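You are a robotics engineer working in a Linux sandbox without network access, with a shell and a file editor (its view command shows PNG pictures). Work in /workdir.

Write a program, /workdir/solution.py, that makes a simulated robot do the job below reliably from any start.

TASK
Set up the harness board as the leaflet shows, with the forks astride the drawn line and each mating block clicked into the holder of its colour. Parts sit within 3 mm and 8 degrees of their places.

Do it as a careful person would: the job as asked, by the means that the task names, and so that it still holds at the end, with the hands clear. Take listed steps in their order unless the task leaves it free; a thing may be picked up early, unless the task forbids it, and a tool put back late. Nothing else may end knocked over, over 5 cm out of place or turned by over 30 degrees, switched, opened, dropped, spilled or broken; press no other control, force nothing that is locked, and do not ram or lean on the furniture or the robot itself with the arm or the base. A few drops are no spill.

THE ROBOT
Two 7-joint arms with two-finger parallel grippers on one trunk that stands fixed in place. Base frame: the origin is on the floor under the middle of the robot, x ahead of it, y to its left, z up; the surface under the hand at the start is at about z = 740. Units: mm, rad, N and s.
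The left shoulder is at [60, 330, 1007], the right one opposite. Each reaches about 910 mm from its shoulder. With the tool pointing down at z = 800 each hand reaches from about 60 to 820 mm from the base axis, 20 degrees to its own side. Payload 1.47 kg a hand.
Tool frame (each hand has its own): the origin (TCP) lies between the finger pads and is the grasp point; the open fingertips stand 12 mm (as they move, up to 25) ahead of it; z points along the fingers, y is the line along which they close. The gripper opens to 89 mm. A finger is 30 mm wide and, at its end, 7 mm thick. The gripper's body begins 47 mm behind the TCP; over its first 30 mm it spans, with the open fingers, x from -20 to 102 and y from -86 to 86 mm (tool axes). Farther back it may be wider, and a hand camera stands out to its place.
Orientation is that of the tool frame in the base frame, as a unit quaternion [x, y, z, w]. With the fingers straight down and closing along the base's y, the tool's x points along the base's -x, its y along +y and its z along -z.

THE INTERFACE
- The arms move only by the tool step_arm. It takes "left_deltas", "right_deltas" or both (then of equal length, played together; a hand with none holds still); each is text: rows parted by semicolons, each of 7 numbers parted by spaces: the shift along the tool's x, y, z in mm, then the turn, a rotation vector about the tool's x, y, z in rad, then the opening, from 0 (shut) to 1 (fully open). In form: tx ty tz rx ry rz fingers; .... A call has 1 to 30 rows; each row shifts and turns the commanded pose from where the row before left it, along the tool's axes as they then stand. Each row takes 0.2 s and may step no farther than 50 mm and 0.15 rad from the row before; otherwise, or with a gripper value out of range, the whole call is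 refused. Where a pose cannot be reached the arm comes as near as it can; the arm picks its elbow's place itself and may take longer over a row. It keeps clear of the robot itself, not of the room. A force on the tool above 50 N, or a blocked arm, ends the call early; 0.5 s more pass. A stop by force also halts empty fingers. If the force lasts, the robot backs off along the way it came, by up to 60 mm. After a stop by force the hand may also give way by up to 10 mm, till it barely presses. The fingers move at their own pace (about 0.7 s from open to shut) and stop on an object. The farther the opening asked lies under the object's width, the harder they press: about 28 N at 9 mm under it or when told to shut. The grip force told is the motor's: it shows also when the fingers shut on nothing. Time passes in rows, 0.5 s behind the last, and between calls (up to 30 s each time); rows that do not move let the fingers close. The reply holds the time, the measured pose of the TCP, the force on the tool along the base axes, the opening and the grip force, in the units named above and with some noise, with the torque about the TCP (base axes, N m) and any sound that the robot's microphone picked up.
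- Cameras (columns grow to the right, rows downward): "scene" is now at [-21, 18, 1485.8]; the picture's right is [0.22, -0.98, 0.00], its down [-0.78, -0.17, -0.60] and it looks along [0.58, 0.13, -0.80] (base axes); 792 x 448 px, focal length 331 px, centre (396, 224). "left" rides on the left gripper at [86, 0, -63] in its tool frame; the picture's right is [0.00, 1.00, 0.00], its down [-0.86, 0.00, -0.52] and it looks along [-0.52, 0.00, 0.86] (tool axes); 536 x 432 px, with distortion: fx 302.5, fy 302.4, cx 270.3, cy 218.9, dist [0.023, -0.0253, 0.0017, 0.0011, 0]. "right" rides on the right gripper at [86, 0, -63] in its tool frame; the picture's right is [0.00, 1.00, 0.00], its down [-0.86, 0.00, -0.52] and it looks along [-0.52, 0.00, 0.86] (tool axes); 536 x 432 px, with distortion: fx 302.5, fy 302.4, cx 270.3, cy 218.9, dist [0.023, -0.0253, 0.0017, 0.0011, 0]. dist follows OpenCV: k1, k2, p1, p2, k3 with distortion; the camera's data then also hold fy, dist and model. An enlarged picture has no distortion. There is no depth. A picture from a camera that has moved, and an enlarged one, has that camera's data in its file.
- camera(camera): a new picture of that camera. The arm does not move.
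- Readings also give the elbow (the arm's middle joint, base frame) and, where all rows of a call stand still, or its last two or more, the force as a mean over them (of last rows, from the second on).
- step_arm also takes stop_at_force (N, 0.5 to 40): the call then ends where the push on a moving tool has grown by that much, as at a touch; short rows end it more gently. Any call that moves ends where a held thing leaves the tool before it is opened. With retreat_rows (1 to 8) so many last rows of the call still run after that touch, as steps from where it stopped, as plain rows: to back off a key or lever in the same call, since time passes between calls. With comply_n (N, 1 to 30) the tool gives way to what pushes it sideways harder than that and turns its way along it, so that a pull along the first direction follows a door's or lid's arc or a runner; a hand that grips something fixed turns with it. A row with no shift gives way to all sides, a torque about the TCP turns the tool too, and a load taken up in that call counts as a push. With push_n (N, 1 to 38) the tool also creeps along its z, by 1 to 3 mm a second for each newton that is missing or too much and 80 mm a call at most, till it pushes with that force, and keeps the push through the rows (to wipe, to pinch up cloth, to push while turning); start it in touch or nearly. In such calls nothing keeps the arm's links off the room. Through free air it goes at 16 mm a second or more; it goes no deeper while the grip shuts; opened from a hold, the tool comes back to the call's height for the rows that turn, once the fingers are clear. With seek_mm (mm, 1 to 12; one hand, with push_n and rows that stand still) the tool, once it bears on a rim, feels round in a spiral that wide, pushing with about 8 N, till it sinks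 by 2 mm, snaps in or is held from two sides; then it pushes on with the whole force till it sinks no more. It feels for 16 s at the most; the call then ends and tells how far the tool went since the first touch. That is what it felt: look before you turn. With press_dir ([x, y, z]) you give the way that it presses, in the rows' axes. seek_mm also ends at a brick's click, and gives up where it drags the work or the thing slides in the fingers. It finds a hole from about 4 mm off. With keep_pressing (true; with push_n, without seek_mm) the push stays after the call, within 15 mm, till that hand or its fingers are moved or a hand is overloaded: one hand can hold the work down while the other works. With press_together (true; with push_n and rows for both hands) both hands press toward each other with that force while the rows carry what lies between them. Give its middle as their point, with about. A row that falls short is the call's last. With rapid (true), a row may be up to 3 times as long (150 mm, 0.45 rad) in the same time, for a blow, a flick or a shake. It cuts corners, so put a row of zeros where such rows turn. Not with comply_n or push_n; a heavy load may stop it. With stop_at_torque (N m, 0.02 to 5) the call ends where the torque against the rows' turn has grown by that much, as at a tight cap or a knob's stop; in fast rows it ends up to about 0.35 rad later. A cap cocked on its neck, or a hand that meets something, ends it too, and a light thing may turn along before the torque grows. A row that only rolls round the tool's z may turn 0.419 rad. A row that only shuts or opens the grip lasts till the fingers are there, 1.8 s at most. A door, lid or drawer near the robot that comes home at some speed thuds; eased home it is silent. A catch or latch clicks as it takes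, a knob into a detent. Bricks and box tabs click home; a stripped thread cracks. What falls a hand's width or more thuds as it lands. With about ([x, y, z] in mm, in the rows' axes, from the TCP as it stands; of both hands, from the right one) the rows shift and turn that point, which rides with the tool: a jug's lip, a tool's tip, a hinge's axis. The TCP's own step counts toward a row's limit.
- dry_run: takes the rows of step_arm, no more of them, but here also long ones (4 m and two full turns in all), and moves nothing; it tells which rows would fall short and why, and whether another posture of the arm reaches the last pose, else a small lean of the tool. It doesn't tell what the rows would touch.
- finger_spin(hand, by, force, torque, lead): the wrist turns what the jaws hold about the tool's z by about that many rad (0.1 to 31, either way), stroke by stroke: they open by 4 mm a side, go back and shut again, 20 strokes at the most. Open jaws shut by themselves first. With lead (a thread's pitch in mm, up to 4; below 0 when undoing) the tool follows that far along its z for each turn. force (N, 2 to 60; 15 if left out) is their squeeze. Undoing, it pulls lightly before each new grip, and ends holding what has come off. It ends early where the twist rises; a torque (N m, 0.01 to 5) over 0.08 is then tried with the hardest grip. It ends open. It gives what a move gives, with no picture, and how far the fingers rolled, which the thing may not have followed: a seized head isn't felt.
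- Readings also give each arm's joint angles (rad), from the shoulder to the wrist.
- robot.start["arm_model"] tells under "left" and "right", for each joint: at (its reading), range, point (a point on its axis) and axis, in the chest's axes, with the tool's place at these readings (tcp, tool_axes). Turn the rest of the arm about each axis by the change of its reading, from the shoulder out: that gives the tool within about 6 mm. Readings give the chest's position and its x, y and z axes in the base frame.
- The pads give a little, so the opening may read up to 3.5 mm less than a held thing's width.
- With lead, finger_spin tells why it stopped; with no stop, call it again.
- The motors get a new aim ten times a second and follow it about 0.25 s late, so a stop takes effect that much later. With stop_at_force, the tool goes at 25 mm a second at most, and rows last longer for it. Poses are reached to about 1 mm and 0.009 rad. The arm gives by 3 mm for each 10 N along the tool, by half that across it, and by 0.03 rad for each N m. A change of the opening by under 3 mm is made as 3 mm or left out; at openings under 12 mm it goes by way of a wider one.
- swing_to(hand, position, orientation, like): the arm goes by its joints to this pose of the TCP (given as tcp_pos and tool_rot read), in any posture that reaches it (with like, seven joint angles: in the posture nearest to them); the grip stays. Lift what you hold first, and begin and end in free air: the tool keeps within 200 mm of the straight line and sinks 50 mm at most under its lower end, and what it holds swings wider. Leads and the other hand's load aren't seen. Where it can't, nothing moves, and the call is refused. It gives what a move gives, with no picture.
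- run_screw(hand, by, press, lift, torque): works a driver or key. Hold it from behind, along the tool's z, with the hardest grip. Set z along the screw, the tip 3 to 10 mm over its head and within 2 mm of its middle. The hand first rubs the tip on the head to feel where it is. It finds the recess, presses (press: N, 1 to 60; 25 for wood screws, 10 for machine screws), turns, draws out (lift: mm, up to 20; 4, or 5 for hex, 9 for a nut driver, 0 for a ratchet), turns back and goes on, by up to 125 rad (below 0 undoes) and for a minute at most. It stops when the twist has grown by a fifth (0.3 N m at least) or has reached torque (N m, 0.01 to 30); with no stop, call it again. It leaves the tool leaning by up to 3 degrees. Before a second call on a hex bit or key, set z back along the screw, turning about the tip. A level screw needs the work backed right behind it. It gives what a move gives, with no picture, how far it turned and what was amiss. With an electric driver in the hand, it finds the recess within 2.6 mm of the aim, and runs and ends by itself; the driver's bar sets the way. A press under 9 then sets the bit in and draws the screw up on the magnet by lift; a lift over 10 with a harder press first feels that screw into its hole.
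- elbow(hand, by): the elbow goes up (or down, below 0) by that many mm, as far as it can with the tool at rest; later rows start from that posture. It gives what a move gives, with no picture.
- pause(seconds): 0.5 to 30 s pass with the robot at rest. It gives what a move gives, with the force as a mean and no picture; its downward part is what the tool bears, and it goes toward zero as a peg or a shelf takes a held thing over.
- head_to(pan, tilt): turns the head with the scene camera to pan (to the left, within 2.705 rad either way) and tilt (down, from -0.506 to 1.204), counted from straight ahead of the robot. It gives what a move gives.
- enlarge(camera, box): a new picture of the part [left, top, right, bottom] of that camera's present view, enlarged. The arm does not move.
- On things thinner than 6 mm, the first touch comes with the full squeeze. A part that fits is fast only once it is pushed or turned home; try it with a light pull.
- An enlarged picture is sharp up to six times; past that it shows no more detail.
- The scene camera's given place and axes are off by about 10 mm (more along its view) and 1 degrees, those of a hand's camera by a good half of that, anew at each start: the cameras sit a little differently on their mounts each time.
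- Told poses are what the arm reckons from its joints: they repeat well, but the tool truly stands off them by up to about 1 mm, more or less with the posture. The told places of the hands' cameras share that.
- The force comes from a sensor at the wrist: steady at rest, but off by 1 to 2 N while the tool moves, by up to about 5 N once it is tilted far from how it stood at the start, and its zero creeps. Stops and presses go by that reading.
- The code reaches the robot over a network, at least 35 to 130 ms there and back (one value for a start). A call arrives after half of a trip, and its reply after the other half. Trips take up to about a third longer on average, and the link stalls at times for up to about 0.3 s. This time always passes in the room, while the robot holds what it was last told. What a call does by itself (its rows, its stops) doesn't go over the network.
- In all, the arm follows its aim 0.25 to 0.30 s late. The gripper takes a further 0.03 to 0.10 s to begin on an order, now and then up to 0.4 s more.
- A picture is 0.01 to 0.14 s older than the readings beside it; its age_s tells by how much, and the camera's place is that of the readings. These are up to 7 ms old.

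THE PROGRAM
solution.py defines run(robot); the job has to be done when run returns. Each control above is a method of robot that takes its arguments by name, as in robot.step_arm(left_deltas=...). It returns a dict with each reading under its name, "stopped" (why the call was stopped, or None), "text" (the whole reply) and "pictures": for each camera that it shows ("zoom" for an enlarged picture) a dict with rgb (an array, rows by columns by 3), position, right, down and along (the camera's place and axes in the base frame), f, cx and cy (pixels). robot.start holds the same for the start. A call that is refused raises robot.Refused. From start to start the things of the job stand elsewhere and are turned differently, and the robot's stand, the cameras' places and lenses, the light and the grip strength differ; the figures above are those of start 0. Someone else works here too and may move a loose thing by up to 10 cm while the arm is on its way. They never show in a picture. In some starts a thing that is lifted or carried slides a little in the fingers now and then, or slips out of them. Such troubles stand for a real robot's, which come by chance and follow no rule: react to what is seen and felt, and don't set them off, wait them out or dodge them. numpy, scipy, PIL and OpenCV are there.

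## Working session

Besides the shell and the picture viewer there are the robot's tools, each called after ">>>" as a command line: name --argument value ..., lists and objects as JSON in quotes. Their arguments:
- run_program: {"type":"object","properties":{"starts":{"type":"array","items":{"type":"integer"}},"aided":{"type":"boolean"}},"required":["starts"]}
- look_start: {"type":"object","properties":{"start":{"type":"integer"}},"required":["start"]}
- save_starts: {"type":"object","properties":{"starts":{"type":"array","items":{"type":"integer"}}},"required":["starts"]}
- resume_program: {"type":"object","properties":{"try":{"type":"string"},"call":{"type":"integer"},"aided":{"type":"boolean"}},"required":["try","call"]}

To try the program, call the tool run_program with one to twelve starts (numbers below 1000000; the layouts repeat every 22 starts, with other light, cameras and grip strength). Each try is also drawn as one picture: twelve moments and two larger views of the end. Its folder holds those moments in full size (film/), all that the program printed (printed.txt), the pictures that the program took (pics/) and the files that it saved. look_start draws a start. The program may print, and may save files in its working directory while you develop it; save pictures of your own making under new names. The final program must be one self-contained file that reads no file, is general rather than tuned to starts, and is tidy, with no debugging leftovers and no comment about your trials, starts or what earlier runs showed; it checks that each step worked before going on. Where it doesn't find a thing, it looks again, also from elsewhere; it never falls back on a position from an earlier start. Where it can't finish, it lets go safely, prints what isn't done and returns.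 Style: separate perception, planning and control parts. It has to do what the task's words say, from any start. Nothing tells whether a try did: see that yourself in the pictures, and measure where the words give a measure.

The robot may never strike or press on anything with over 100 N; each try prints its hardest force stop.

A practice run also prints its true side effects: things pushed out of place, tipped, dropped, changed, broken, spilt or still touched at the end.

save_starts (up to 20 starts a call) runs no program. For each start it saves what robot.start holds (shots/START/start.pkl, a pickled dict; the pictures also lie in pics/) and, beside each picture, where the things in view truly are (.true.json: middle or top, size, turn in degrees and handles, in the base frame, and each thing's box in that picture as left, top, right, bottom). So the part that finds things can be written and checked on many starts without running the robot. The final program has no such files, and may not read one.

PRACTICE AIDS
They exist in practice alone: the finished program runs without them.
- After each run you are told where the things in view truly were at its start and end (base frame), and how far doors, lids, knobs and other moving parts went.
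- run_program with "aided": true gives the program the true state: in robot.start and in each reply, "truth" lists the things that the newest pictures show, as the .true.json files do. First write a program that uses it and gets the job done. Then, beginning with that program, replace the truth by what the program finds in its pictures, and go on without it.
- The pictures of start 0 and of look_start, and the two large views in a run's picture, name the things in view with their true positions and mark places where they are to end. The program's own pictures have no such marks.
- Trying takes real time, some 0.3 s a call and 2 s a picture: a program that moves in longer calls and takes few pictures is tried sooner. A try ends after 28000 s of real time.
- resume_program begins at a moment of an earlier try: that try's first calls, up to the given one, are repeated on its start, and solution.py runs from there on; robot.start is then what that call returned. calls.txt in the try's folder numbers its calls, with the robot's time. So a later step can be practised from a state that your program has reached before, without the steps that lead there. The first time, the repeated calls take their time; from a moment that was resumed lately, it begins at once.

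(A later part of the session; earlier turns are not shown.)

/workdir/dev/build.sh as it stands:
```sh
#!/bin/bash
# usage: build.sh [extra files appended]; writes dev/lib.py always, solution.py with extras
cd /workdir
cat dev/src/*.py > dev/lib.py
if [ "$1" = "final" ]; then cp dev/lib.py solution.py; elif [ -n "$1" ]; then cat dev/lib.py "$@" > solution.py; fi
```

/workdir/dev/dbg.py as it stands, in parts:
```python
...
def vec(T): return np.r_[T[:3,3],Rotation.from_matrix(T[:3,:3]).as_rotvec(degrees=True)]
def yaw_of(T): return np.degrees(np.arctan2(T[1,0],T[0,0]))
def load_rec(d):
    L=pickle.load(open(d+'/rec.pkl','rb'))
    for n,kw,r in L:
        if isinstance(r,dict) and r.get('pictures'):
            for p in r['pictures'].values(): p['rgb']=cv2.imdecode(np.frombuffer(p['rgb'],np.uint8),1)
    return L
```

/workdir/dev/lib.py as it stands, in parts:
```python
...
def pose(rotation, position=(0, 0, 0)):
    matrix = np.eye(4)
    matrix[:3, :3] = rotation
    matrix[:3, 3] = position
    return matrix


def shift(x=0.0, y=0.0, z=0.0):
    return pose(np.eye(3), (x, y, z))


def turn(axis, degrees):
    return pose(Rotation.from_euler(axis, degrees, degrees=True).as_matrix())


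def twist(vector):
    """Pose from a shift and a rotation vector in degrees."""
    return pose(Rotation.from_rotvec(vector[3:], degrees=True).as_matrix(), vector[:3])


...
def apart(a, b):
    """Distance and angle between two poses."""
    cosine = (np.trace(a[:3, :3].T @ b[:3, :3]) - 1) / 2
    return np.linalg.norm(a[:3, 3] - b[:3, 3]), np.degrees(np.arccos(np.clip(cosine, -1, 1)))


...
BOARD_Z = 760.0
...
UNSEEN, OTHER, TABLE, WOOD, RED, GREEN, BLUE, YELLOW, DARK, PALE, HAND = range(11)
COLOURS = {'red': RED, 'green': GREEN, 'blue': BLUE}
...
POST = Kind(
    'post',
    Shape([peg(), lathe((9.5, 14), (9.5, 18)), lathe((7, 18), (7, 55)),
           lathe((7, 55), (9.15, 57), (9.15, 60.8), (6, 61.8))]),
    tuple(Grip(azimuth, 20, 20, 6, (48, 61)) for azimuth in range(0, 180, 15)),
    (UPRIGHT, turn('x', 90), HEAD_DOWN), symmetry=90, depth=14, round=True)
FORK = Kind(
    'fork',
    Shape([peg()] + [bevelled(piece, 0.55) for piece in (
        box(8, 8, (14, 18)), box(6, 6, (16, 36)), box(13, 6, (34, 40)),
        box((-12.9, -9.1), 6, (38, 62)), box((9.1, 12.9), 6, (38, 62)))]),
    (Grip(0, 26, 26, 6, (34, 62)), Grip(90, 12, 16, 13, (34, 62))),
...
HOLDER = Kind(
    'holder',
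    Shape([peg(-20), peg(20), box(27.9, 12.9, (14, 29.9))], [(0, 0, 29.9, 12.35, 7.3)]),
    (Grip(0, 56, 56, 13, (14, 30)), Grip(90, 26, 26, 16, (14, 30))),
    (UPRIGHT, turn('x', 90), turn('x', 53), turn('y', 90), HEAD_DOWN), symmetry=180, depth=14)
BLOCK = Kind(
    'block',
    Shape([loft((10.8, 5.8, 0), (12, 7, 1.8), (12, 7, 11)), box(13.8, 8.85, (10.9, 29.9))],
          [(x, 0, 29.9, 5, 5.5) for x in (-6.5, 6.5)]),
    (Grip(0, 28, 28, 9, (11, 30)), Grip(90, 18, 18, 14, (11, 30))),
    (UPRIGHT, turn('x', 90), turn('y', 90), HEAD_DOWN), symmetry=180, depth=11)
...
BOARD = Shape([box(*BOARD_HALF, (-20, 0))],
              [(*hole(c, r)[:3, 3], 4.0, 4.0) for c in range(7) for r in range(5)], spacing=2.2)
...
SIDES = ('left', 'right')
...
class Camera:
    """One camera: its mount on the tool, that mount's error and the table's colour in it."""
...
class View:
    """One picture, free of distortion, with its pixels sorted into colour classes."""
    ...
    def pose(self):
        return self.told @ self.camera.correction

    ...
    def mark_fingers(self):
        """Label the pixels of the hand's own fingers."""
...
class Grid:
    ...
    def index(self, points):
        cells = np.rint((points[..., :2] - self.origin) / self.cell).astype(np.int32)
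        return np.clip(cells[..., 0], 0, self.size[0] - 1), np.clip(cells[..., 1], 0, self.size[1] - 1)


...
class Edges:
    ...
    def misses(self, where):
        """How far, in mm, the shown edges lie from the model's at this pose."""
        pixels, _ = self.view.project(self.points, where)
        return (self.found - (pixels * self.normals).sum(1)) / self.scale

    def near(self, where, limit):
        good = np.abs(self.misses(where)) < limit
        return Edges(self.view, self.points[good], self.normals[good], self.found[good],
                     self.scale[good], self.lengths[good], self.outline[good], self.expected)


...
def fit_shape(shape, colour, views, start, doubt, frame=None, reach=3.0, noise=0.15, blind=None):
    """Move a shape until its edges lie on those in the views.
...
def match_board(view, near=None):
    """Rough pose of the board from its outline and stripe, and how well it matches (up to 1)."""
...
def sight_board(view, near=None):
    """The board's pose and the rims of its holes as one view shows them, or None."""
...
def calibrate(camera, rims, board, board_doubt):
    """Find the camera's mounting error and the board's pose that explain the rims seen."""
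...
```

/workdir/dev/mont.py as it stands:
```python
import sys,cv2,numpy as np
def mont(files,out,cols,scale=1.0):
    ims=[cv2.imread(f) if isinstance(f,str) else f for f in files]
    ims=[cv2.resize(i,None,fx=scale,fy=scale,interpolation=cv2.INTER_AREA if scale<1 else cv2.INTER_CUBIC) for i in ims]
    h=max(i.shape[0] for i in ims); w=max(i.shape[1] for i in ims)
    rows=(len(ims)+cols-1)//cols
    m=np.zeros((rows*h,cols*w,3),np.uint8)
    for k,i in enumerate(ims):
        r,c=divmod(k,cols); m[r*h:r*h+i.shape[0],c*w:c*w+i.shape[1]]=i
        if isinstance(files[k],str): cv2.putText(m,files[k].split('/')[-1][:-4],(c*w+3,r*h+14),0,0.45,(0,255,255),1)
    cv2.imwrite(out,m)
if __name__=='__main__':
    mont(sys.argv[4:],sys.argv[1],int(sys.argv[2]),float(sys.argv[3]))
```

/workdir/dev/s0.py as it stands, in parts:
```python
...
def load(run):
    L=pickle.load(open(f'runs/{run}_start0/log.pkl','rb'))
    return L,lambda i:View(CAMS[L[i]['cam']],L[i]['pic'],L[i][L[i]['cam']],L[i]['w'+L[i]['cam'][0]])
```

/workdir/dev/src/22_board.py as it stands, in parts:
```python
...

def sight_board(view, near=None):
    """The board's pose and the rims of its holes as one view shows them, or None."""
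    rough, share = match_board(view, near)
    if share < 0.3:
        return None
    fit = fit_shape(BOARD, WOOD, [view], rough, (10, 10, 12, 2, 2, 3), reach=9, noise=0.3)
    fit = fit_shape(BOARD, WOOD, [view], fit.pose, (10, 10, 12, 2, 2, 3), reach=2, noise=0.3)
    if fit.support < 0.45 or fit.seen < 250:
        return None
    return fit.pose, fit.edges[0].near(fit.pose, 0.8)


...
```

>>> run_program --starts '[33,34,35,36,37,38,40,41,42,43]' --aided true

```text
start 33: the program ran to its end; ended at 86 s after 56 calls; force stops 0; side effects: none; picture: runs/015_start33/film.png
truly, at the start (base frame, mm): harness board middle [428.0, -43.0, 750.0], turned 3.0 degrees; wire fork middle [567.0, 282.0, 771.0], turned -40.0 degrees; wire fork middle [612.0, -71.0, 771.0], turned 53.0 degrees; wire fork middle [884.0, 144.0, 771.0], turned 60.0 degrees; wire fork middle [665.0, -18.0, 771.0], turned 24.0 degrees; wire fork middle [764.0, 126.0, 771.0], turned 21.0 degrees; corner post middle [470.0, 158.0, 770.0], turned -15.0 degrees; corner post middle [660.0, 25.0, 770.0], turned -123.0 degrees; corner post middle [741.0, 292.0, 770.0], turned 28.0 degrees; corner post middle [652.0, 298.0, 770.0], turned 108.0 degrees; green holder middle [758.0, -82.0, 755.0], turned -85.0 degrees; red holder middle [752.0, -173.0, 755.0], turned 71.0 degrees; blue holder middle [526.0, -205.0, 755.0], turned -21.0 degrees; green mating block middle [670.0, -128.0, 749.0], turned 120.0 degrees; red mating block middle [507.0, -393.0, 749.0], turned 150.0 degrees; blue mating block middle [417.0, -199.0, 749.0], turned -123.0 degrees
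truly, at the end (base frame, mm): harness board middle [428.0, -43.0, 750.0], turned 3.0 degrees; wire fork middle [567.0, 282.0, 771.0], turned -40.0 degrees; wire fork middle [612.0, -71.0, 771.0], turned 53.0 degrees; wire fork middle [884.0, 144.0, 771.0], turned 60.0 degrees; wire fork middle [665.0, -18.0, 771.0], turned 24.0 degrees; wire fork middle [764.0, 126.0, 771.0], turned 21.0 degrees; corner post middle [470.0, 158.0, 770.0], turned -15.0 degrees; corner post middle [660.0, 25.0, 770.0], turned -123.0 degrees; corner post middle [741.0, 292.0, 770.0], turned 28.0 degrees; corner post middle [652.0, 298.0, 770.0], turned 108.0 degrees; green holder middle [758.0, -82.0, 755.0], turned -85.0 degrees; red holder middle [752.0, -173.0, 755.0], turned 71.0 degrees; blue holder middle [526.0, -205.0, 755.0], turned -21.0 degrees; green mating block middle [670.0, -128.0, 749.0], turned 120.0 degrees; red mating block middle [507.0, -393.0, 749.0], turned 150.0 degrees; blue mating block middle [417.0, -199.0, 749.0], turned -123.0 degrees
calls 57 real 71 in robot 69

start 34: the program ran to its end; ended at 90 s after 59 calls; force stops 0; side effects: none; picture: runs/015_start34/film.png
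truly, at the start (base frame, mm): harness board middle [637.0, 40.0, 750.0], turned -90.0 degrees; wire fork middle [787.0, 380.0, 771.0], turned -166.0 degrees; wire fork middle [787.0, 336.0, 771.0], turned -33.0 degrees; wire fork middle [554.0, 376.0, 771.0], turned -118.0 degrees; wire fork middle [487.0, 121.0, 771.0], turned 146.0 degrees; wire fork middle [775.0, 171.0, 771.0], turned -174.0 degrees; corner post middle [774.0, 260.0, 770.0], turned 166.0 degrees; corner post middle [416.0, 307.0, 770.0], turned 159.0 degrees; corner post middle [613.0, 366.0, 770.0], turned 68.0 degrees; corner post middle [748.0, 217.0, 770.0], turned -75.0 degrees; green holder middle [557.0, -330.0, 755.0], turned 94.0 degrees; red holder middle [665.0, -188.0, 761.0], turned -83.0 degrees; blue holder middle [388.0, -127.0, 755.0], turned -178.0 degrees; green mating block middle [716.0, -343.0, 749.0], turned 108.0 degrees; red mating block middle [483.0, -189.0, 749.0], turned -112.0 degrees; blue mating block middle [662.0, -297.0, 749.0], turned 149.0 degrees
truly, at the end (base frame, mm): harness board middle [637.0, 40.0, 750.0], turned -90.0 degrees; wire fork middle [787.0, 380.0, 771.0], turned -166.0 degrees; wire fork middle [787.0, 336.0, 771.0], turned -33.0 degrees; wire fork middle [554.0, 376.0, 771.0], turned -118.0 degrees; wire fork middle [487.0, 121.0, 771.0], turned 146.0 degrees; wire fork middle [775.0, 171.0, 771.0], turned -174.0 degrees; corner post middle [774.0, 260.0, 770.0], turned 166.0 degrees; corner post middle [416.0, 307.0, 770.0], turned 159.0 degrees; corner post middle [613.0, 366.0, 770.0], turned 68.0 degrees; corner post middle [748.0, 217.0, 770.0], turned -75.0 degrees; green holder middle [557.0, -330.0, 755.0], turned 94.0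 degrees; red holder middle [665.0, -188.0, 761.0], turned -83.0 degrees; blue holder middle [388.0, -127.0, 755.0], turned -178.0 degrees; green mating block middle [716.0, -343.0, 749.0], turned 108.0 degrees; red mating block middle [483.0, -189.0, 749.0], turned -112.0 degrees; blue mating block middle [662.0, -297.0, 749.0], turned 149.0 degrees
calls 60 real 70 in robot 69

start 35: the program ran to its end; ended at 84 s after 56 calls; force stops 0; side effects: none; picture: runs/015_start35/film.png
truly, at the start (base frame, mm): harness board middle [481.0, -29.0, 750.0], turned -174.0 degrees; wire fork middle [704.0, 45.0, 771.0], turned -16.0 degrees; wire fork middle [365.0, 163.0, 771.0], turned -21.0 degrees; wire fork middle [726.0, 228.0, 747.0], turned 90.0 degrees; wire fork middle [495.0, 135.0, 771.0], turned -87.0 degrees; wire fork middle [669.0, -79.0, 771.0], turned 84.0 degrees; corner post middle [581.0, 315.0, 770.0], turned -52.0 degrees; corner post middle [737.0, -2.0, 770.0], turned 179.0 degrees; corner post middle [634.0, 331.0, 770.0], turned 131.0 degrees; corner post middle [750.0, 321.0, 770.0], turned 136.0 degrees; green holder middle [745.0, -299.0, 755.0], turned 160.0 degrees; red holder middle [674.0, -316.0, 755.0], turned -114.0 degrees; blue holder middle [411.0, -258.0, 755.0], turned 83.0 degrees; green mating block middle [718.0, -75.0, 749.0], turned -160.0 degrees; red mating block middle [682.0, -160.0, 749.0], turned 93.0 degrees; blue mating block middle [549.0, -399.0, 749.0], turned 72.0 degrees
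truly, at the end (base frame, mm): harness board middle [481.0, -29.0, 750.0], turned -174.0 degrees; wire fork middle [704.0, 45.0, 771.0], turned -16.0 degrees; wire fork middle [365.0, 163.0, 771.0], turned -21.0 degrees; wire fork middle [726.0, 228.0, 747.0], turned 90.0 degrees; wire fork middle [495.0, 135.0, 771.0], turned -87.0 degrees; wire fork middle [669.0, -79.0, 771.0], turned 84.0 degrees; corner post middle [581.0, 315.0, 770.0], turned -52.0 degrees; corner post middle [737.0, -2.0, 770.0], turned 179.0 degrees; corner post middle [634.0, 331.0, 770.0], turned 131.0 degrees; corner post middle [750.0, 321.0, 770.0], turned 136.0 degrees; green holder middle [745.0, -299.0, 755.0], turned 160.0 degrees; red holder middle [674.0, -316.0, 755.0], turned -114.0 degrees; blue holder middle [411.0, -258.0, 755.0], turned 83.0 degrees; green mating block middle [718.0, -75.0, 749.0], turned -160.0 degrees; red mating block middle [682.0, -160.0, 749.0], turned 93.0 degrees; blue mating block middle [549.0, -399.0, 749.0], turned 72.0 degrees
calls 57 real 68 in robot 66

start 36: the program ran to its end; ended at 79 s after 53 calls; force stops 0; side effects: none; picture: runs/015_start36/film.png
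truly, at the start (base frame, mm): harness board middle [584.0, 44.0, 750.0], turned -90.0 degrees; wire fork middle [757.0, 336.0, 771.0], turned 138.0 degrees; wire fork middle [365.0, 210.0, 771.0], turned 16.0 degrees; wire fork middle [418.0, 40.0, 771.0], turned -35.0 degrees; wire fork middle [719.0, 131.0, 771.0], turned 3.0 degrees; corner post middle [402.0, 284.0, 770.0], turned 110.0 degrees; corner post middle [423.0, 131.0, 770.0], turned -158.0 degrees; corner post middle [533.0, 388.0, 770.0], turned -173.0 degrees; corner post middle [363.0, 127.0, 770.0], turned 74.0 degrees; green holder middle [474.0, -336.0, 755.0], turned -144.0 degrees; red holder middle [409.0, -55.0, 755.0], turned 175.0 degrees; blue holder middle [411.0, -172.0, 755.0], turned -44.0 degrees; green mating block middle [477.0, -275.0, 749.0], turned 11.0 degrees; red mating block middle [570.0, -307.0, 749.0], turned -159.0 degrees; blue mating block middle [673.0, -294.0, 749.0], turned -100.0 degrees; holder rack middle [587.0, -186.0, 750.0], turned -90.0 degrees
truly, at the end (base frame, mm): harness board middle [584.0, 44.0, 750.0], turned -90.0 degrees; wire fork middle [673.0, 374.0, 771.0], turned -20.0 degrees; wire fork middle [757.0, 336.0, 771.0], turned 138.0 degrees; wire fork middle [365.0, 210.0, 771.0], turned 16.0 degrees; wire fork middle [418.0, 40.0, 771.0], turned -35.0 degrees; wire fork middle [719.0, 131.0, 771.0], turned 3.0 degrees; corner post middle [402.0, 284.0, 770.0], turned 110.0 degrees; corner post middle [423.0, 131.0, 770.0], turned -158.0 degrees; corner post middle [533.0, 388.0, 770.0], turned -173.0 degrees; corner post middle [363.0, 127.0, 770.0], turned 74.0 degrees; green holder middle [474.0, -336.0, 755.0], turned -144.0 degrees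; red holder middle [409.0, -55.0, 755.0], turned 175.0 degrees; blue holder middle [411.0, -172.0, 755.0], turned -44.0 degrees; green mating block middle [477.0, -275.0, 749.0], turned 11.0 degrees; red mating block middle [570.0, -307.0, 749.0], turned -159.0 degrees; blue mating block middle [673.0, -294.0, 749.0], turned -100.0 degrees
calls 54 real 65 in robot 64

start 37: the program ran to its end; ended at 88 s after 53 calls; force stops 0; side effects: none; picture: runs/015_start37/film.png
truly, at the start (base frame, mm): harness board middle [603.0, 50.0, 750.0], turned -91.0 degrees; wire fork middle [375.0, 70.0, 771.0], turned -120.0 degrees; wire fork middle [732.0, 243.0, 771.0], turned 20.0 degrees; wire fork middle [455.0, 52.0, 771.0], turned -132.0 degrees; wire fork middle [394.0, 316.0, 771.0], turned 63.0 degrees; wire fork middle [639.0, 383.0, 771.0], turned 111.0 degrees; corner post middle [795.0, 318.0, 770.0], turned 64.0 degrees; corner post middle [753.0, 354.0, 770.0], turned 22.0 degrees; corner post middle [361.0, 122.0, 770.0], turned 18.0 degrees; corner post middle [742.0, 120.0, 770.0], turned 65.0 degrees; green holder middle [384.0, -235.0, 755.0], turned -167.0 degrees; red holder middle [525.0, -312.0, 755.0], turned 72.0 degrees; blue holder middle [358.0, -57.0, 755.0], turned -161.0 degrees; green mating block middle [611.0, -386.0, 749.0], turned -80.0 degrees; red mating block middle [745.0, 16.0, 749.0], turned 126.0 degrees; blue mating block middle [334.0, -325.0, 749.0], turned -72.0 degrees
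truly, at the end (base frame, mm): harness board middle [603.0, 50.0, 750.0], turned -91.0 degrees; wire fork middle [375.0, 70.0, 771.0], turned -120.0 degrees; wire fork middle [732.0, 243.0, 771.0], turned 20.0 degrees; wire fork middle [455.0, 52.0, 771.0], turned -132.0 degrees; wire fork middle [394.0, 316.0, 771.0], turned 63.0 degrees; wire fork middle [639.0, 383.0, 771.0], turned 111.0 degrees; corner post middle [795.0, 318.0, 770.0], turned 64.0 degrees; corner post middle [753.0, 354.0, 770.0], turned 22.0 degrees; corner post middle [361.0, 122.0, 770.0], turned 18.0 degrees; corner post middle [742.0, 120.0, 770.0], turned 65.0 degrees; green holder middle [384.0, -235.0, 755.0], turned -167.0 degrees; red holder middle [525.0, -312.0, 755.0], turned 72.0 degrees; blue holder middle [358.0, -57.0, 755.0], turned -161.0 degrees; green mating block middle [611.0, -386.0, 749.0], turned -80.0 degrees; red mating block middle [745.0, 16.0, 749.0], turned 126.0 degrees; blue mating block middle [334.0, -325.0, 749.0], turned -72.0 degrees
calls 54 real 69 in robot 67

start 38: the program ran to its end; ended at 84 s after 57 calls; force stops 0; side effects: none; picture: runs/015_start38/film.png
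truly, at the start (base frame, mm): harness board middle [597.0, 74.0, 750.0], turned -94.0 degrees; wire fork middle [447.0, 466.0, 771.0], turned -91.0 degrees; wire fork middle [344.0, 229.0, 771.0], turned -51.0 degrees; wire fork middle [783.0, 392.0, 771.0], turned -34.0 degrees; wire fork middle [722.0, 328.0, 771.0], turned 106.0 degrees; wire fork middle [587.0, 449.0, 771.0], turned 119.0 degrees; corner post middle [385.0, 395.0, 770.0], turned 84.0 degrees; corner post middle [459.0, 409.0, 770.0], turned 166.0 degrees; corner post middle [545.0, 398.0, 770.0], turned -119.0 degrees; corner post middle [392.0, 224.0, 770.0], turned 131.0 degrees; green holder middle [793.0, -186.0, 755.0], turned 171.0 degrees; red holder middle [525.0, -262.0, 755.0], turned -155.0 degrees; blue holder middle [387.0, -190.0, 755.0], turned -2.0 degrees; green mating block middle [711.0, -259.0, 749.0], turned -149.0 degrees; red mating block middle [343.0, 26.0, 749.0], turned -83.0 degrees; blue mating block middle [604.0, -234.0, 749.0], turned 165.0 degrees
truly, at the end (base frame, mm): harness board middle [597.0, 74.0, 750.0], turned -94.0 degrees; wire fork middle [447.0, 466.0, 771.0], turned -91.0 degrees; wire fork middle [344.0, 229.0, 771.0], turned -51.0 degrees; wire fork middle [783.0, 392.0, 771.0], turned -34.0 degrees; wire fork middle [722.0, 328.0, 771.0], turned 106.0 degrees; wire fork middle [587.0, 449.0, 771.0], turned 119.0 degrees; corner post middle [385.0, 395.0, 770.0], turned 84.0 degrees; corner post middle [459.0, 409.0, 770.0], turned 166.0 degrees; corner post middle [545.0, 398.0, 770.0], turned -119.0 degrees; corner post middle [392.0, 224.0, 770.0], turned 131.0 degrees; green holder middle [793.0, -186.0, 755.0], turned 171.0 degrees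; red holder middle [525.0, -262.0, 755.0], turned -155.0 degrees; blue holder middle [387.0, -190.0, 755.0], turned -2.0 degrees; green mating block middle [711.0, -259.0, 749.0], turned -149.0 degrees; red mating block middle [343.0, 26.0, 749.0], turned -83.0 degrees; blue mating block middle [604.0, -234.0, 749.0], turned 165.0 degrees
calls 58 real 68 in robot 67

start 40: the program ran to its end; ended at 81 s after 52 calls; force stops 0; side effects: none; picture: runs/015_start40/film.png
truly, at the start (base frame, mm): harness board middle [644.0, 43.0, 750.0], turned -83.0 degrees; wire fork middle [703.0, 377.0, 747.0], turned 174.0 degrees; wire fork middle [448.0, 170.0, 771.0], turned 102.0 degrees; wire fork middle [795.0, 283.0, 771.0], turned -48.0 degrees; wire fork middle [523.0, 363.0, 771.0], turned 31.0 degrees; wire fork middle [482.0, 77.0, 771.0], turned 125.0 degrees; corner post middle [749.0, 350.0, 750.0], turned 42.0 degrees; corner post middle [797.0, 30.0, 770.0], turned -16.0 degrees; corner post middle [442.0, 91.0, 770.0], turned -92.0 degrees; corner post middle [405.0, 146.0, 770.0], turned 31.0 degrees; green holder middle [438.0, -199.0, 755.0], turned 161.0 degrees; red holder middle [824.0, -277.0, 755.0], turned -172.0 degrees; blue holder middle [681.0, -358.0, 755.0], turned -159.0 degrees; green mating block middle [471.0, -265.0, 749.0], turned 18.0 degrees; red mating block middle [588.0, -284.0, 749.0], turned -14.0 degrees; blue mating block middle [477.0, -142.0, 749.0], turned -87.0 degrees
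truly, at the end (base frame, mm): harness board middle [644.0, 43.0, 750.0], turned -83.0 degrees; wire fork middle [703.0, 377.0, 747.0], turned 174.0 degrees; wire fork middle [448.0, 170.0, 771.0], turned 102.0 degrees; wire fork middle [795.0, 283.0, 771.0], turned -48.0 degrees; wire fork middle [523.0, 363.0, 771.0], turned 31.0 degrees; wire fork middle [482.0, 77.0, 771.0], turned 125.0 degrees; corner post middle [749.0, 350.0, 750.0], turned 42.0 degrees; corner post middle [797.0, 30.0, 770.0], turned -16.0 degrees; corner post middle [442.0, 91.0, 770.0], turned -92.0 degrees; corner post middle [405.0, 146.0, 770.0], turned 31.0 degrees; green holder middle [438.0, -199.0, 755.0], turned 161.0 degrees; red holder middle [824.0, -277.0, 755.0], turned -172.0 degrees; blue holder middle [681.0, -358.0, 755.0], turned -159.0 degrees; green mating block middle [471.0, -265.0, 749.0], turned 18.0 degrees; red mating block middle [588.0, -284.0, 749.0], turned -14.0 degrees; blue mating block middle [477.0, -142.0, 749.0], turned -87.0 degrees
calls 53 real 63 in robot 62

start 41: the program ran to its end; ended at 85 s after 61 calls; force stops 0; side effects: none; picture: runs/015_start41/film.png
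truly, at the start (base frame, mm): harness board middle [636.0, -66.0, 750.0], turned -92.0 degrees; wire fork middle [324.0, 228.0, 771.0], turned 75.0 degrees; wire fork middle [430.0, 242.0, 771.0], turned -12.0 degrees; wire fork middle [597.0, 291.0, 771.0], turned -176.0 degrees; wire fork middle [423.0, 151.0, 771.0], turned 76.0 degrees; wire fork middle [523.0, 284.0, 771.0], turned -142.0 degrees; corner post middle [666.0, 292.0, 770.0], turned 46.0 degrees; corner post middle [437.0, 98.0, 770.0], turned -120.0 degrees; corner post middle [714.0, 114.0, 770.0], turned 127.0 degrees; corner post middle [767.0, 233.0, 770.0], turned -8.0 degrees; green holder middle [385.0, -158.0, 755.0], turned -31.0 degrees; red holder middle [444.0, -32.0, 755.0], turned -86.0 degrees; blue holder middle [393.0, -428.0, 755.0], turned 60.0 degrees; green mating block middle [332.0, -261.0, 749.0], turned -158.0 degrees; red mating block middle [621.0, -392.0, 749.0], turned -49.0 degrees; blue mating block middle [564.0, -379.0, 749.0], turned 79.0 degrees
truly, at the end (base frame, mm): harness board middle [636.0, -66.0, 750.0], turned -92.0 degrees; wire fork middle [324.0, 228.0, 771.0], turned 75.0 degrees; wire fork middle [430.0, 242.0, 771.0], turned -12.0 degrees; wire fork middle [597.0, 291.0, 771.0], turned -176.0 degrees; wire fork middle [423.0, 151.0, 771.0], turned 76.0 degrees; wire fork middle [523.0, 284.0, 771.0], turned -142.0 degrees; corner post middle [666.0, 292.0, 770.0], turned 46.0 degrees; corner post middle [437.0, 98.0, 770.0], turned -120.0 degrees; corner post middle [714.0, 114.0, 770.0], turned 127.0 degrees; corner post middle [767.0, 233.0, 770.0], turned -8.0 degrees; green holder middle [385.0, -158.0, 755.0], turned -31.0 degrees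; red holder middle [444.0, -32.0, 755.0], turned -86.0 degrees; blue holder middle [393.0, -428.0, 755.0], turned 60.0 degrees; green mating block middle [332.0, -261.0, 749.0], turned -158.0 degrees; red mating block middle [621.0, -392.0, 749.0], turned -49.0 degrees; blue mating block middle [564.0, -379.0, 749.0], turned 79.0 degrees
calls 62 real 68 in robot 67

start 42: the program ran to its end; ended at 84 s after 53 calls; force stops 0; side effects: none; picture: runs/015_start42/film.png
truly, at the start (base frame, mm): harness board middle [589.0, 28.0, 750.0], turned -94.0 degrees; wire fork middle [348.0, 200.0, 771.0], turned -151.0 degrees; wire fork middle [364.0, 276.0, 771.0], turned 172.0 degrees; wire fork middle [630.0, 399.0, 771.0], turned -23.0 degrees; wire fork middle [406.0, 331.0, 771.0], turned -132.0 degrees; wire fork middle [763.0, 303.0, 771.0], turned -123.0 degrees; corner post middle [762.0, 356.0, 770.0], turned 79.0 degrees; corner post middle [395.0, 46.0, 770.0], turned -162.0 degrees; corner post middle [421.0, 102.0, 770.0], turned 165.0 degrees; corner post middle [731.0, 261.0, 770.0], turned 97.0 degrees; green holder middle [397.0, -13.0, 755.0], turned 18.0 degrees; red holder middle [366.0, -95.0, 755.0], turned -109.0 degrees; blue holder middle [695.0, -281.0, 755.0], turned -38.0 degrees; green mating block middle [607.0, -286.0, 749.0], turned -96.0 degrees; red mating block middle [593.0, -352.0, 749.0], turned -156.0 degrees; blue mating block middle [388.0, -165.0, 749.0], turned 143.0 degrees
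truly, at the end (base frame, mm): harness board middle [589.0, 28.0, 750.0], turned -94.0 degrees; wire fork middle [348.0, 200.0, 771.0], turned -151.0 degrees; wire fork middle [364.0, 276.0, 771.0], turned 172.0 degrees; wire fork middle [630.0, 399.0, 771.0], turned -23.0 degrees; wire fork middle [406.0, 331.0, 771.0], turned -132.0 degrees; wire fork middle [763.0, 303.0, 771.0], turned -123.0 degrees; corner post middle [762.0, 356.0, 770.0], turned 79.0 degrees; corner post middle [395.0, 46.0, 770.0], turned -162.0 degrees; corner post middle [421.0, 102.0, 770.0], turned 165.0 degrees; corner post middle [731.0, 261.0, 770.0], turned 97.0 degrees; green holder middle [397.0, -13.0, 755.0], turned 18.0 degrees; red holder middle [366.0, -95.0, 755.0], turned -109.0 degrees; blue holder middle [695.0, -281.0, 755.0], turned -38.0 degrees; green mating block middle [607.0, -286.0, 749.0], turned -96.0 degrees; red mating block middle [593.0, -352.0, 749.0], turned -156.0 degrees; blue mating block middle [388.0, -165.0, 749.0], turned 143.0 degrees
calls 54 real 66 in robot 65

start 43: the program ran to its end; ended at 75 s after 53 calls; force stops 0; side effects: none; picture: runs/015_start43/film.png
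truly, at the start (base frame, mm): harness board middle [587.0, 90.0, 750.0], turned -90.0 degrees; wire fork middle [346.0, 132.0, 771.0], turned 48.0 degrees; wire fork middle [416.0, 291.0, 771.0], turned 96.0 degrees; wire fork middle [454.0, 65.0, 771.0], turned -99.0 degrees; wire fork middle [419.0, 214.0, 771.0], turned 139.0 degrees; wire fork middle [427.0, 136.0, 771.0], turned 21.0 degrees; corner post middle [430.0, 408.0, 770.0], turned -44.0 degrees; corner post middle [776.0, 327.0, 770.0], turned -177.0 degrees; corner post middle [752.0, 183.0, 770.0], turned -3.0 degrees; corner post middle [579.0, 427.0, 770.0], turned -170.0 degrees; green holder middle [371.0, -36.0, 755.0], turned -179.0 degrees; red holder middle [670.0, -279.0, 755.0], turned 87.0 degrees; blue holder middle [755.0, -281.0, 755.0], turned -141.0 degrees; green mating block middle [587.0, -238.0, 749.0], turned 120.0 degrees; red mating block middle [729.0, 77.0, 749.0], turned 124.0 degrees; blue mating block middle [389.0, -121.0, 749.0], turned 30.0 degrees
truly, at the end (base frame, mm): harness board middle [587.0, 90.0, 750.0], turned -90.0 degrees; wire fork middle [346.0, 132.0, 771.0], turned 48.0 degrees; wire fork middle [416.0, 291.0, 771.0], turned 96.0 degrees; wire fork middle [454.0, 65.0, 771.0], turned -99.0 degrees; wire fork middle [419.0, 214.0, 771.0], turned 139.0 degrees; wire fork middle [427.0, 136.0, 771.0], turned 21.0 degrees; corner post middle [430.0, 408.0, 770.0], turned -44.0 degrees; corner post middle [776.0, 327.0, 770.0], turned -177.0 degrees; corner post middle [752.0, 183.0, 770.0], turned -3.0 degrees; corner post middle [579.0, 427.0, 770.0], turned -170.0 degrees; green holder middle [371.0, -36.0, 755.0], turned -179.0 degrees; red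 holder middle [670.0, -279.0, 755.0], turned 87.0 degrees; blue holder middle [755.0, -281.0, 755.0], turned -141.0 degrees; green mating block middle [587.0, -238.0, 749.0], turned 120.0 degrees; red mating block middle [729.0, 77.0, 749.0], turned 124.0 degrees; blue mating block middle [389.0, -121.0, 749.0], turned 30.0 degrees
calls 54 real 62 in robot 61
```

```bash
cd /workdir; cat > dev/sv.py <<'E'
from dbg import *
def truth(n):
    th=json.load(open(f'/workdir/shots/{n%22}/pics/000_scene.true.json'))['things']
    out=[]
    for t in th:
        nm=t['name']
        if 'board' in nm or 'rack' in nm: continue
        kind=POST if 'post' in nm else FORK if 'fork' in nm else HOLDER if 'holder' in nm else BLOCK
        col=YELLOW if kind is POST else DARK if kind is FORK else COLOURS[nm.split()[0]]
        out.append((kind,col,np.array(t['centre']),t['yaw'],t['tilt']))
    return out,th[0]
def toolof(r,s): return pose(Rotation.from_quat(r[f'{s}_tool_rot']).as_matrix(),r[f'{s}_tcp_pos'])
def survey(n):
    L=load_rec(sorted(glob.glob(f'/workdir/runs/01[345]_start{n}'))[-1])
    cams={s:Camera(s) for s in ('scene','left','right')}; last=L[0][2]
    for s in SIDES: View(cams[s],last['pictures'][s],toolof(last,s),last[f'{s}_width'])
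    views={s:[] for s in cams}
    for name,kw,r in L[1:]:
        if isinstance(r,str): continue
        if 'left_tool_rot' in r: last=r
        if name in('camera','enlarge'):
            s=kw['camera'];p=list(r['pictures'].values())[0]
            views[s].append(View(cams[s],p) if s=='scene' else View(cams[s],p,toolof(last,s),last[f'{s}_width']))
    return cams,views
def calibrated(n,verbose=False):
    cams,views=survey(n); boards={}
    rough,_=match_board(views['scene'][0])
    fn=f'/workdir/dev/cal/{n}.pkl'
    import os
    if os.path.exists(fn) and not verbose:
        cor,boards=pickle.load(open(fn,'rb'))
        for s in SIDES: cams[s].correction=cor[s]
    else:
        for s in SIDES:
            S=[sight_board(v,rough) for v in views[s][3:7]]
            ok=[x for x in S if x]
            b=ok[0][0];b=shift(b[0,3],b[1,3],BOARD_Z)@turn('z',yaw_of(b))
            boards[s]=calibrate(cams[s],[x[1] for x in ok],b,(30,30,0.4,0.2,0.2,5))
            if verbose: print(n,s,[None if x is None else len(x[1].points) for x in S],vec(cams[s].correction),vec(boards[s]),[round(float(x[1].misses(boards[s]).std()),2) for x in ok])
        os.makedirs('/workdir/dev/cal',exist_ok=True);pickle.dump(({s:cams[s].correction for s in SIDES},boards),open(fn,'wb'))
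    for s in SIDES:
        for v in views[s]: v.mark_fingers()
    return cams,views,boards
if __name__=='__main__':
    for n in range(22,44):
        c,v,b=calibrated(n,True)
E
time python dev/sv.py | cut -c1-190
```

```text
22 left [397, 409, 389, 399] [-2.08 -6.78 -6.07 -0.17  0.22 -0.2 ] [524.03  70.89 759.97   0.06   0.02 169.44] [0.17, 0.3, 0.34, 0.23]
22 right [401, 401, 379, 397] [-4.97  3.14  1.59  0.42  0.39  0.04] [524.21  70.14 759.72  -0.1    0.06 169.75] [0.2, 0.19, 0.16, 0.25]
23 left [378, 409, 401, 404] [ 1.01  4.48  6.67  0.19 -0.11  0.05] [ 526.03 -100.51  759.94    0.     -0.      1.16] [0.17, 0.17, 0.17, 0.22]
23 right [393, 404, 400, 401] [-1.24 -1.44  0.25 -0.33  0.69 -0.48] [ 525.29 -101.22  759.88   -0.06    0.02    1.78] [0.2, 0.22, 0.23, 0.22]
24 left [400, 411, 346, 400] [ 2.13  1.96 -5.43 -0.43  0.47 -0.06] [602.96  75.13 759.99  -0.06  -0.01 -91.37] [0.31, 0.39, 0.27, 0.24]
24 right [397, 411, 392, 398] [-1.16  2.94  4.89  0.26  0.02 -0.62] [603.11  73.88 759.95  -0.03  -0.21 -91.43] [0.37, 0.38, 0.34, 0.32]
25 left [391, 391, 370, 400] [ 4.87 -2.23  1.97 -0.51  0.24 -0.94] [585.75 -60.38 760.17   0.11   0.04 -89.24] [0.24, 0.29, 0.19, 0.24]
25 right [371, 414, 408, 409] [-0.42 -1.03 -1.11 -0.08  0.92 -0.72] [587.16 -59.91 759.94   0.09   0.02 -89.67] [0.19, 0.24, 0.24, 0.22]
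26 left [390, 410, 401, 397] [ 1.3  -1.11 10.25 -0.07 -0.33 -0.48] [488.66  66.06 759.27  -0.09  -0.    -1.34] [0.27, 0.32, 0.28, 0.3]
26 right [403, 414, 394, 403] [-0.37 -4.36  0.46 -0.43  0.33 -0.82] [488.87  66.29 759.11  -0.03  -0.1   -0.87] [0.29, 0.34, 0.2, 0.28]
27 left [403, 416, 341, 401] [-0.94 -2.06  2.51 -0.14 -0.16 -0.22] [579.1  118.12 760.65  -0.02   0.06 -91.75] [0.43, 0.57, 0.33, 0.3]
27 right [405, 410, 409, 392] [-4.79 -6.82 -2.44 -0.29  0.93 -0.51] [578.69 116.24 760.31   0.19  -0.07 -91.18] [0.44, 0.35, 0.32, 0.33]
28 left [398, 409, 344, 404] [-5.22  6.58 -1.3   0.28 -0.39  0.13] [687.45  90.15 760.54   0.08  -0.04 -90.48] [0.16, 0.25, 0.28, 0.22]
28 right [396, 412, 401, 408] [ -2.38   4.66 -10.23  -0.27  -0.05   0.02] [686.02  89.45 759.09  -0.1   -0.06 -89.89] [0.26, 0.27, 0.23, 0.25]
29 left [390, 410, 401, 398] [ 0.26  0.54  1.96 -0.25  0.04 -0.01] [508.91  75.38 759.15  -0.03  -0.12   1.15] [0.31, 0.41, 0.27, 0.29]
29 right [395, 410, 397, 404] [-0.55  0.49  7.06  0.27 -0.    0.71] [508.19  73.12 760.08   0.06   0.06   0.28] [0.24, 0.24, 0.25, 0.31]
30 left [402, 407, 385, 405] [-5.08  3.52 -0.3   0.02  0.16 -0.11] [587.09 -59.65 760.9   -0.     0.05 -89.8 ] [0.22, 0.21, 0.26, 0.28]
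30 right [391, 413, 403, 403] [-3.66  5.04 -8.11  0.99 -0.95  0.48] [586.88 -59.76 760.1    0.07   0.03 -90.39] [0.17, 0.23, 0.27, 0.25]
31 left [409, 414, 374, 403] [ 1.71 -4.16  2.05  0.29  0.38 -0.47] [592.84   7.45 760.75  -0.08   0.06 -88.36] [0.26, 0.28, 0.22, 0.25]
31 right [393, 413, 374, 404] [ 2.53  4.66  2.74 -0.32  0.13  0.4 ] [593.04   6.73 760.25  -0.02   0.1  -88.97] [0.21, 0.25, 0.24, 0.23]
32 left [371, 418, 405, 401] [-11.91   2.02  -7.68  -0.48  -0.23  -0.45] [637.05  41.2  760.07   0.04  -0.02 -89.55] [0.17, 0.25, 0.29, 0.22]
32 right [383, 413, 329, 406] [-1.65  9.5  24.08  0.19 -0.37 -0.19] [637.12  41.01 759.48   0.07  -0.19 -89.91] [0.38, 0.37, 0.26, 0.28]
33 left [356, 392, 390, 399] [ 5.64 10.3   8.33  0.31 -0.13  0.53] [426.71 -43.67 760.28  -0.02   0.23   2.68] [0.47, 0.46, 0.26, 0.39]
33 right [379, 400, 407, 408] [ 2.62  2.24  2.48 -0.35 -0.29  1.04] [427.9  -42.67 760.02   0.08  -0.05   1.85] [0.2, 0.22, 0.28, 0.27]
34 left [413, 416, 375, 393] [-6.71  3.32 -6.22 -0.45  0.02  0.02] [636.66  39.84 759.69   0.13   0.06 -90.48] [0.24, 0.32, 0.3, 0.26]
34 right [409, 412, 385, 402] [ 2.69 -0.2  -8.09  0.54  0.29  0.23] [636.66  40.2  759.79  -0.03  -0.   -89.92] [0.22, 0.28, 0.27, 0.26]
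35 left [394, 415, 401, 403] [ 1.04  4.   -7.94 -0.13 -0.81  0.81] [ 479.88  -28.99  760.52   -0.3    -0.03 -174.85] [0.45, 0.53, 0.46, 0.4]
35 right [389, 400, 397, 398] [ 0.43 -2.55  7.56 -0.04 -0.81  0.17] [ 480.01  -28.89  760.65    0.05   -0.05 -173.95] [0.33, 0.34, 0.22, 0.33]
36 left [363, 408, 401, 401] [ 1.46  0.97  0.06 -0.35 -0.15 -0.38] [583.66  43.82 759.9   -0.01  -0.03 -90.37] [0.18, 0.23, 0.22, 0.18]
36 right [393, 398, 368, 406] [-5.75 -1.79  1.39 -0.37 -0.17  0.08] [582.97  44.42 759.07   0.05   0.14 -91.25] [0.21, 0.32, 0.38, 0.34]
37 left [391, 412, 400, 403] [ 4.15  1.36 -2.8   0.05  0.07 -0.68] [602.28  50.   759.62  -0.23  -0.04 -90.45] [0.31, 0.45, 0.42, 0.31]
37 right [405, 411, 389, 406] [ 3.27 -7.09 -5.42 -0.25  0.12  0.11] [602.41  50.58 759.93   0.07   0.04 -91.32] [0.27, 0.31, 0.28, 0.24]
38 left [402, 417, 401, 403] [-2.94 -7.18  7.38 -0.1  -0.03  0.75] [598.11  73.92 759.86  -0.01  -0.01 -94.98] [0.23, 0.26, 0.33, 0.26]
38 right [401, 403, 375, 400] [ 5.26 -2.14  6.06 -0.54 -0.33 -0.03] [596.85  73.98 759.73   0.04  -0.11 -94.05] [0.32, 0.37, 0.2, 0.26]
39 left [406, 413, 390, 394] [ 0.15 -5.03  2.27 -0.07  0.13  0.28] [686.56  89.82 760.02   0.02   0.04 -90.58] [0.18, 0.25, 0.29, 0.22]
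39 right [411, 412, 400, 401] [ 2.75  0.7  -2.86  0.11  0.91 -0.72] [685.95  91.28 760.13  -0.05  -0.1  -89.18] [0.27, 0.22, 0.26, 0.25]
40 left [399, 398, 362, 404] [-0.37  2.92 -0.26 -0.27 -0.72  0.86] [643.95  43.31 760.41   0.16   0.2  -84.2 ] [0.25, 0.26, 0.38, 0.37]
40 right [369, 411, 404, 400] [ 1.31  1.68  0.54 -0.12  0.24 -0.23] [643.4   43.39 759.67  -0.1    0.19 -82.59] [0.5, 0.53, 0.29, 0.35]
41 left [408, 414, 395, 399] [-10.46   4.33  -4.23   0.02   0.03  -0.5 ] [635.5  -65.39 760.16   0.     0.01 -92.02] [0.2, 0.21, 0.15, 0.22]
41 right [408, 412, 373, 401] [ -3.32  -0.71 -15.89   0.1   -0.23  -0.23] [635.57 -65.6  760.66  -0.01  -0.07 -92.3 ] [0.27, 0.33, 0.21, 0.3]
42 left [390, 410, 348, 401] [ 0.31 -1.29 14.77 -0.55 -0.49 -0.46] [588.66  29.57 759.4   -0.02  -0.01 -93.37] [0.24, 0.37, 0.29, 0.2]
42 right [390, 408, 381, 400] [ 1.35 -0.72  7.22 -0.76 -0.29 -0.31] [588.37  28.51 760.41  -0.04  -0.11 -93.17] [0.2, 0.24, 0.22, 0.23]
43 left [369, 407, 402, 401] [-2.28  1.02  7.77  0.68 -0.06 -0.54] [587.65  91.01 760.75   0.03   0.05 -90.07] [0.31, 0.38, 0.29, 0.26]
43 right [380, 391, 370, 399] [ 0.64 -1.02 16.29  0.41 -0.48 -0.68] [586.66  90.52 758.8   -0.08  -0.07 -89.27] [0.29, 0.29, 0.32, 0.36]
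real	0m23.236s
user	0m28.386s
sys	0m0.687s
```

```bash
cd /workdir; python - <<'E'
p='dev/src/22_board.py'; s=open(p).read()
i=s.index('def sight_board')
s=s[:i]+'''def sight_rims(view, near, reach):
    """The rims of the board's holes in a view and the board's pose that they give, or None."""
    doubt = (10, 10, 12, 2, 2, 3)
    fit = fit_shape(BOARD, WOOD, [view], near, doubt, reach=reach, noise=0.3)
    fit = fit_shape(BOARD, WOOD, [view], fit.pose, doubt, reach=2, noise=0.3)
    if fit.support < 0.45 or fit.seen < 200:
        return None
    return fit.edges[0].near(fit.pose, 0.8), fit.pose


def level(board):
    return shift(*board[:2, 3], BOARD_Z) @ turn('z', np.degrees(np.arctan2(board[1, 0], board[0, 0])))


def calibrate(rims, board):
    """Find the cameras' mounting errors and the board's pose that explain the rims seen."""
    cameras = list({edges.view.camera: None for edges in rims})
    doubt = np.r_[30, 30, 0.3, 0.1, 0.1, 5, (7, 7, 10, 0.7, 0.7, 0.7) * len(cameras)]

    def residuals(values):
        for camera, error in zip(cameras, values[6:].reshape(-1, 6)):
            camera.correction = twist(error)
        where = board @ twist(values[:6])
        return np.concatenate([edges.misses(where) / 4 for edges in rims] + [values / doubt])

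    values = least_squares(residuals, np.zeros(len(doubt)), x_scale=doubt).x
    residuals(values)
    return level(board @ twist(values[:6]))


def locate_board(views, near):
    """Calibrate the hands' cameras on the board and return its pose, or None if it isn't seen."""
    sightings = []
    for view in views:
        rough, share = match_board(view, near)
        if share > 0.55 and (sighting := sight_rims(view, rough, 9)):
            sightings.append(sighting)
    if {rims.view.camera for rims, _ in sightings} != {view.camera for view in views}:
        return None
    board = calibrate([rims for rims, _ in sightings], level(sightings[0][1]))
    sightings = filter(None, (sight_rims(view, board, 7) for view in views))
    board = calibrate([rims for rims, where in sightings if apart(where, board)[0] < 12], board)
    for view in views:
        view.mark_fingers()
    return board
'''
open(p,'w').write(s)
p='dev/sv.py'; s=open(p).read()
i=s.index('def calibrated')
s=s[:i]+'''def calibrated(n,verbose=False):
    import os
    cams,views=survey(n)
    fn=f'/workdir/dev/cal/{n}.pkl'
    V=views['left']+views['right']
    if os.path.exists(fn) and not verbose:
        cor,board=pickle.load(open(fn,'rb'))
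        for s in SIDES: cams[s].correction=cor[s]
        for v in V: v.mark_fingers()
    else:
        rough,_=match_board(views['scene'][0]);t=time.time()
        board=locate_board(V,rough);t=time.time()-t
        pickle.dump(({s:cams[s].correction for s in SIDES},board),open(fn,'wb'))
        if verbose:
            S=[sight_rims(v,board,3) for v in V];tb=truth(n)[1]
            print(n,round(t,1),np.r_[board[:2,3]-tb['centre'][:2],(yaw_of(board)-tb['yaw']+180)%360-180],*[vec(cams[s].correction).round(1) for s in SIDES],' '.join('-' if x is None else '%.0f'%(10*x[0].misses(board).std()) for x in S))
    return cams,views,board
if __name__=='__main__':
    for n in range(22,44):
        c,v,b=calibrated(n,True)
'''
open(p,'w').write(s)
E
dev/build.sh; time python dev/sv.py | cut -c1-190
```

```text
22 1.2 [-0.03 -0.58  0.07] [-2.2 -7.9 -6.3 -0.4  0.2  0.2] [-4.1  3.6  1.6  0.5  0.1  0.7] 4 - - 3 3 5 4 5 3 - - 5 4 3 3 4
23 1.2 [0.58 0.11 0.32] [-0.2  4.1  6.7  0.1  0.1 -0.1] [-0.8 -0.6  0.2 -0.2  0.5 -0. ] 4 - - 5 4 4 4 4 4 - 3 4 4 4 4 4
24 1.3 [-0.94 -0.44  0.33] [ 2.   2.9 -5.5 -0.3  0.4  0.2] [-1.   2.5  4.5  0.1 -0.  -0.4] 5 - 6 2 7 3 6 5 5 - - 9 2 7 4 5
25 1.2 [-0.41  0.08  0.09] [ 7.3 -1.9  2.4 -0.4 -0.3 -0.4] [ 0.9 -0.9 -1.3 -0.   0.7 -0.5] 4 - - 5 7 3 5 5 4 - 3 6 4 3 5 4
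26 1.2 [ 0.62  0.19 -0.27] [ 1.7 -0.1  9.6  0.1 -0.4 -0.6] [ 0.4 -4.1 -0.1 -0.4  0.1 -0.4] 6 - - 4 5 3 3 6 4 - - 5 4 3 3 4
27 1.2 [-0.26  0.28 -0.32] [-3.9 -0.9  3.1  0.1  0.5 -0.7] [-4.4 -3.7 -2.7  0.3  0.8 -0.2] 6 - 7 4 13 5 8 7 5 - - 14 8 4 6 7
28 1.2 [-0.16 -0.19 -0.05] [-6.3  7.  -0.5  0.5 -0.2 -0.3] [ -2.1   4.6 -10.2  -0.3  -0.1   0.1] 4 7 6 6 4 3 9 5 5 - - 9 12 5 6 6
29 1.2 [-0.59  0.29  0.32] [ 0.2  2.8  1.8  0.1  0.  -0.3] [-2.6  2.1  7.   0.6  0.5 -0.2] 6 - - 13 8 5 8 5 11 - - 9 7 4 10 9
30 1.3 [-0.03  0.33  0.02] [-4.   3.9  0.1  0.1 -0.1 -0.1] [-4.8  5.4 -8.1  1.  -0.7  0.2] 4 - - 3 3 4 6 5 4 - 3 2 2 3 4 5
31 1.3 [-0.02  0.08  0.4 ] [ 2.2 -5.1  2.7  0.1  0.2 -0.2] [ 2.7  4.3  2.8 -0.4  0.2  0. ] 5 - - 4 4 3 4 4 4 - - 2 3 2 3 4
32 1.2 [-0.02  1.13  0.08] [-11.2   2.8  -7.5  -0.3  -0.4  -0.1] [-1.7 10.  23.8  0.3 -0.4 -0.1] 4 3 - 2 3 2 3 4 10 - - 4 4 4 3 5
33 1.2 [-0.61 -0.36  0.08] [2.6 8.9 8.6 0.1 0.6 0.4] [ 0.7  3.   2.2 -0.2  0.3 -0.1] 5 - - 11 3 6 6 6 4 - - 5 4 6 6 4
34 1.3 [-0.33  0.22  0.06] [-7.5  3.2 -6.4 -0.5  0.2 -0.5] [ 2.1 -1.1 -8.2  0.4  0.4  0.3] 4 4 - 2 4 3 3 4 6 - - 2 3 3 3 4
35 1.4 [-1.    0.06 -0.21] [-2.4  4.3 -7.2 -0.1 -0.1  0.3] [-0.3 -1.7  8.2  0.2 -0.7  0.5] 6 - - 5 7 6 4 6 5 - - 4 4 3 4 6
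36 1.4 [ 0.29  0.08 -0.56] [ 1.3  1.1  0.  -0.3 -0.2 -0.2] [-8.3 -1.2  0.9 -0.3  0.4 -0.5] 4 - - 3 3 3 4 4 5 - - 5 5 4 5 4
37 1.3 [-0.72 -0.76  0.24] [ 3.   3.7 -2.8  0.5  0.3 -0.4] [ 1.7 -5.1 -5.5  0.1  0.5 -0.3] 4 - 5 4 7 6 2 5 4 - - 4 5 5 3 5
38 1.3 [ 0.51  0.07 -0.52] [-3.5 -8.3  6.7 -0.3  0.1  0.3] [ 5.2 -1.1  5.5 -0.4 -0.4  0.4] 4 7 10 5 5 6 4 5 5 - - 6 7 4 5 4
39 1.4 [-0.58  0.47  0.02] [-1.6 -5.   2.7 -0.   0.6 -0.2] [ 3.1  1.6 -2.6  0.3  0.7  0. ] 5 3 3 3 3 4 4 4 8 - - 3 4 4 5 6
40 1.4 [-0.35  0.33 -0.2 ] [-2.7  0.9 -0.  -0.6 -0.1 -0. ] [ 2.3  1.1  0.3 -0.3 -0.1  0.3] 5 4 - 3 4 5 5 4 4 - - 7 5 3 3 4
41 1.3 [-0.44  0.43 -0.28] [-10.5   4.6  -4.1   0.1   0.   -0.2] [ -3.5  -1.6 -15.3  -0.   -0.2  -0.2] 7 - - 3 2 2 3 4 4 3 3 4 3 2 4 4
42 1.3 [-0.51  0.04  0.5 ] [-0.1  0.7 14.4 -0.2 -0.4 -0.4] [ 1.8 -1.4  7.5 -0.9 -0.4  0.1] 5 - - 6 7 2 4 5 3 - - 6 3 4 4 4
43 1.4 [ 0.09  0.93 -0.09] [-2.  -1.2  8.   0.3 -0.2 -0.5] [ 1.6 -1.8 15.5  0.2 -0.8  0. ] 4 - 3 3 8 5 6 5 7 - - 7 3 5 9 5
real	0m52.285s
user	0m58.634s
sys	0m0.669s
```

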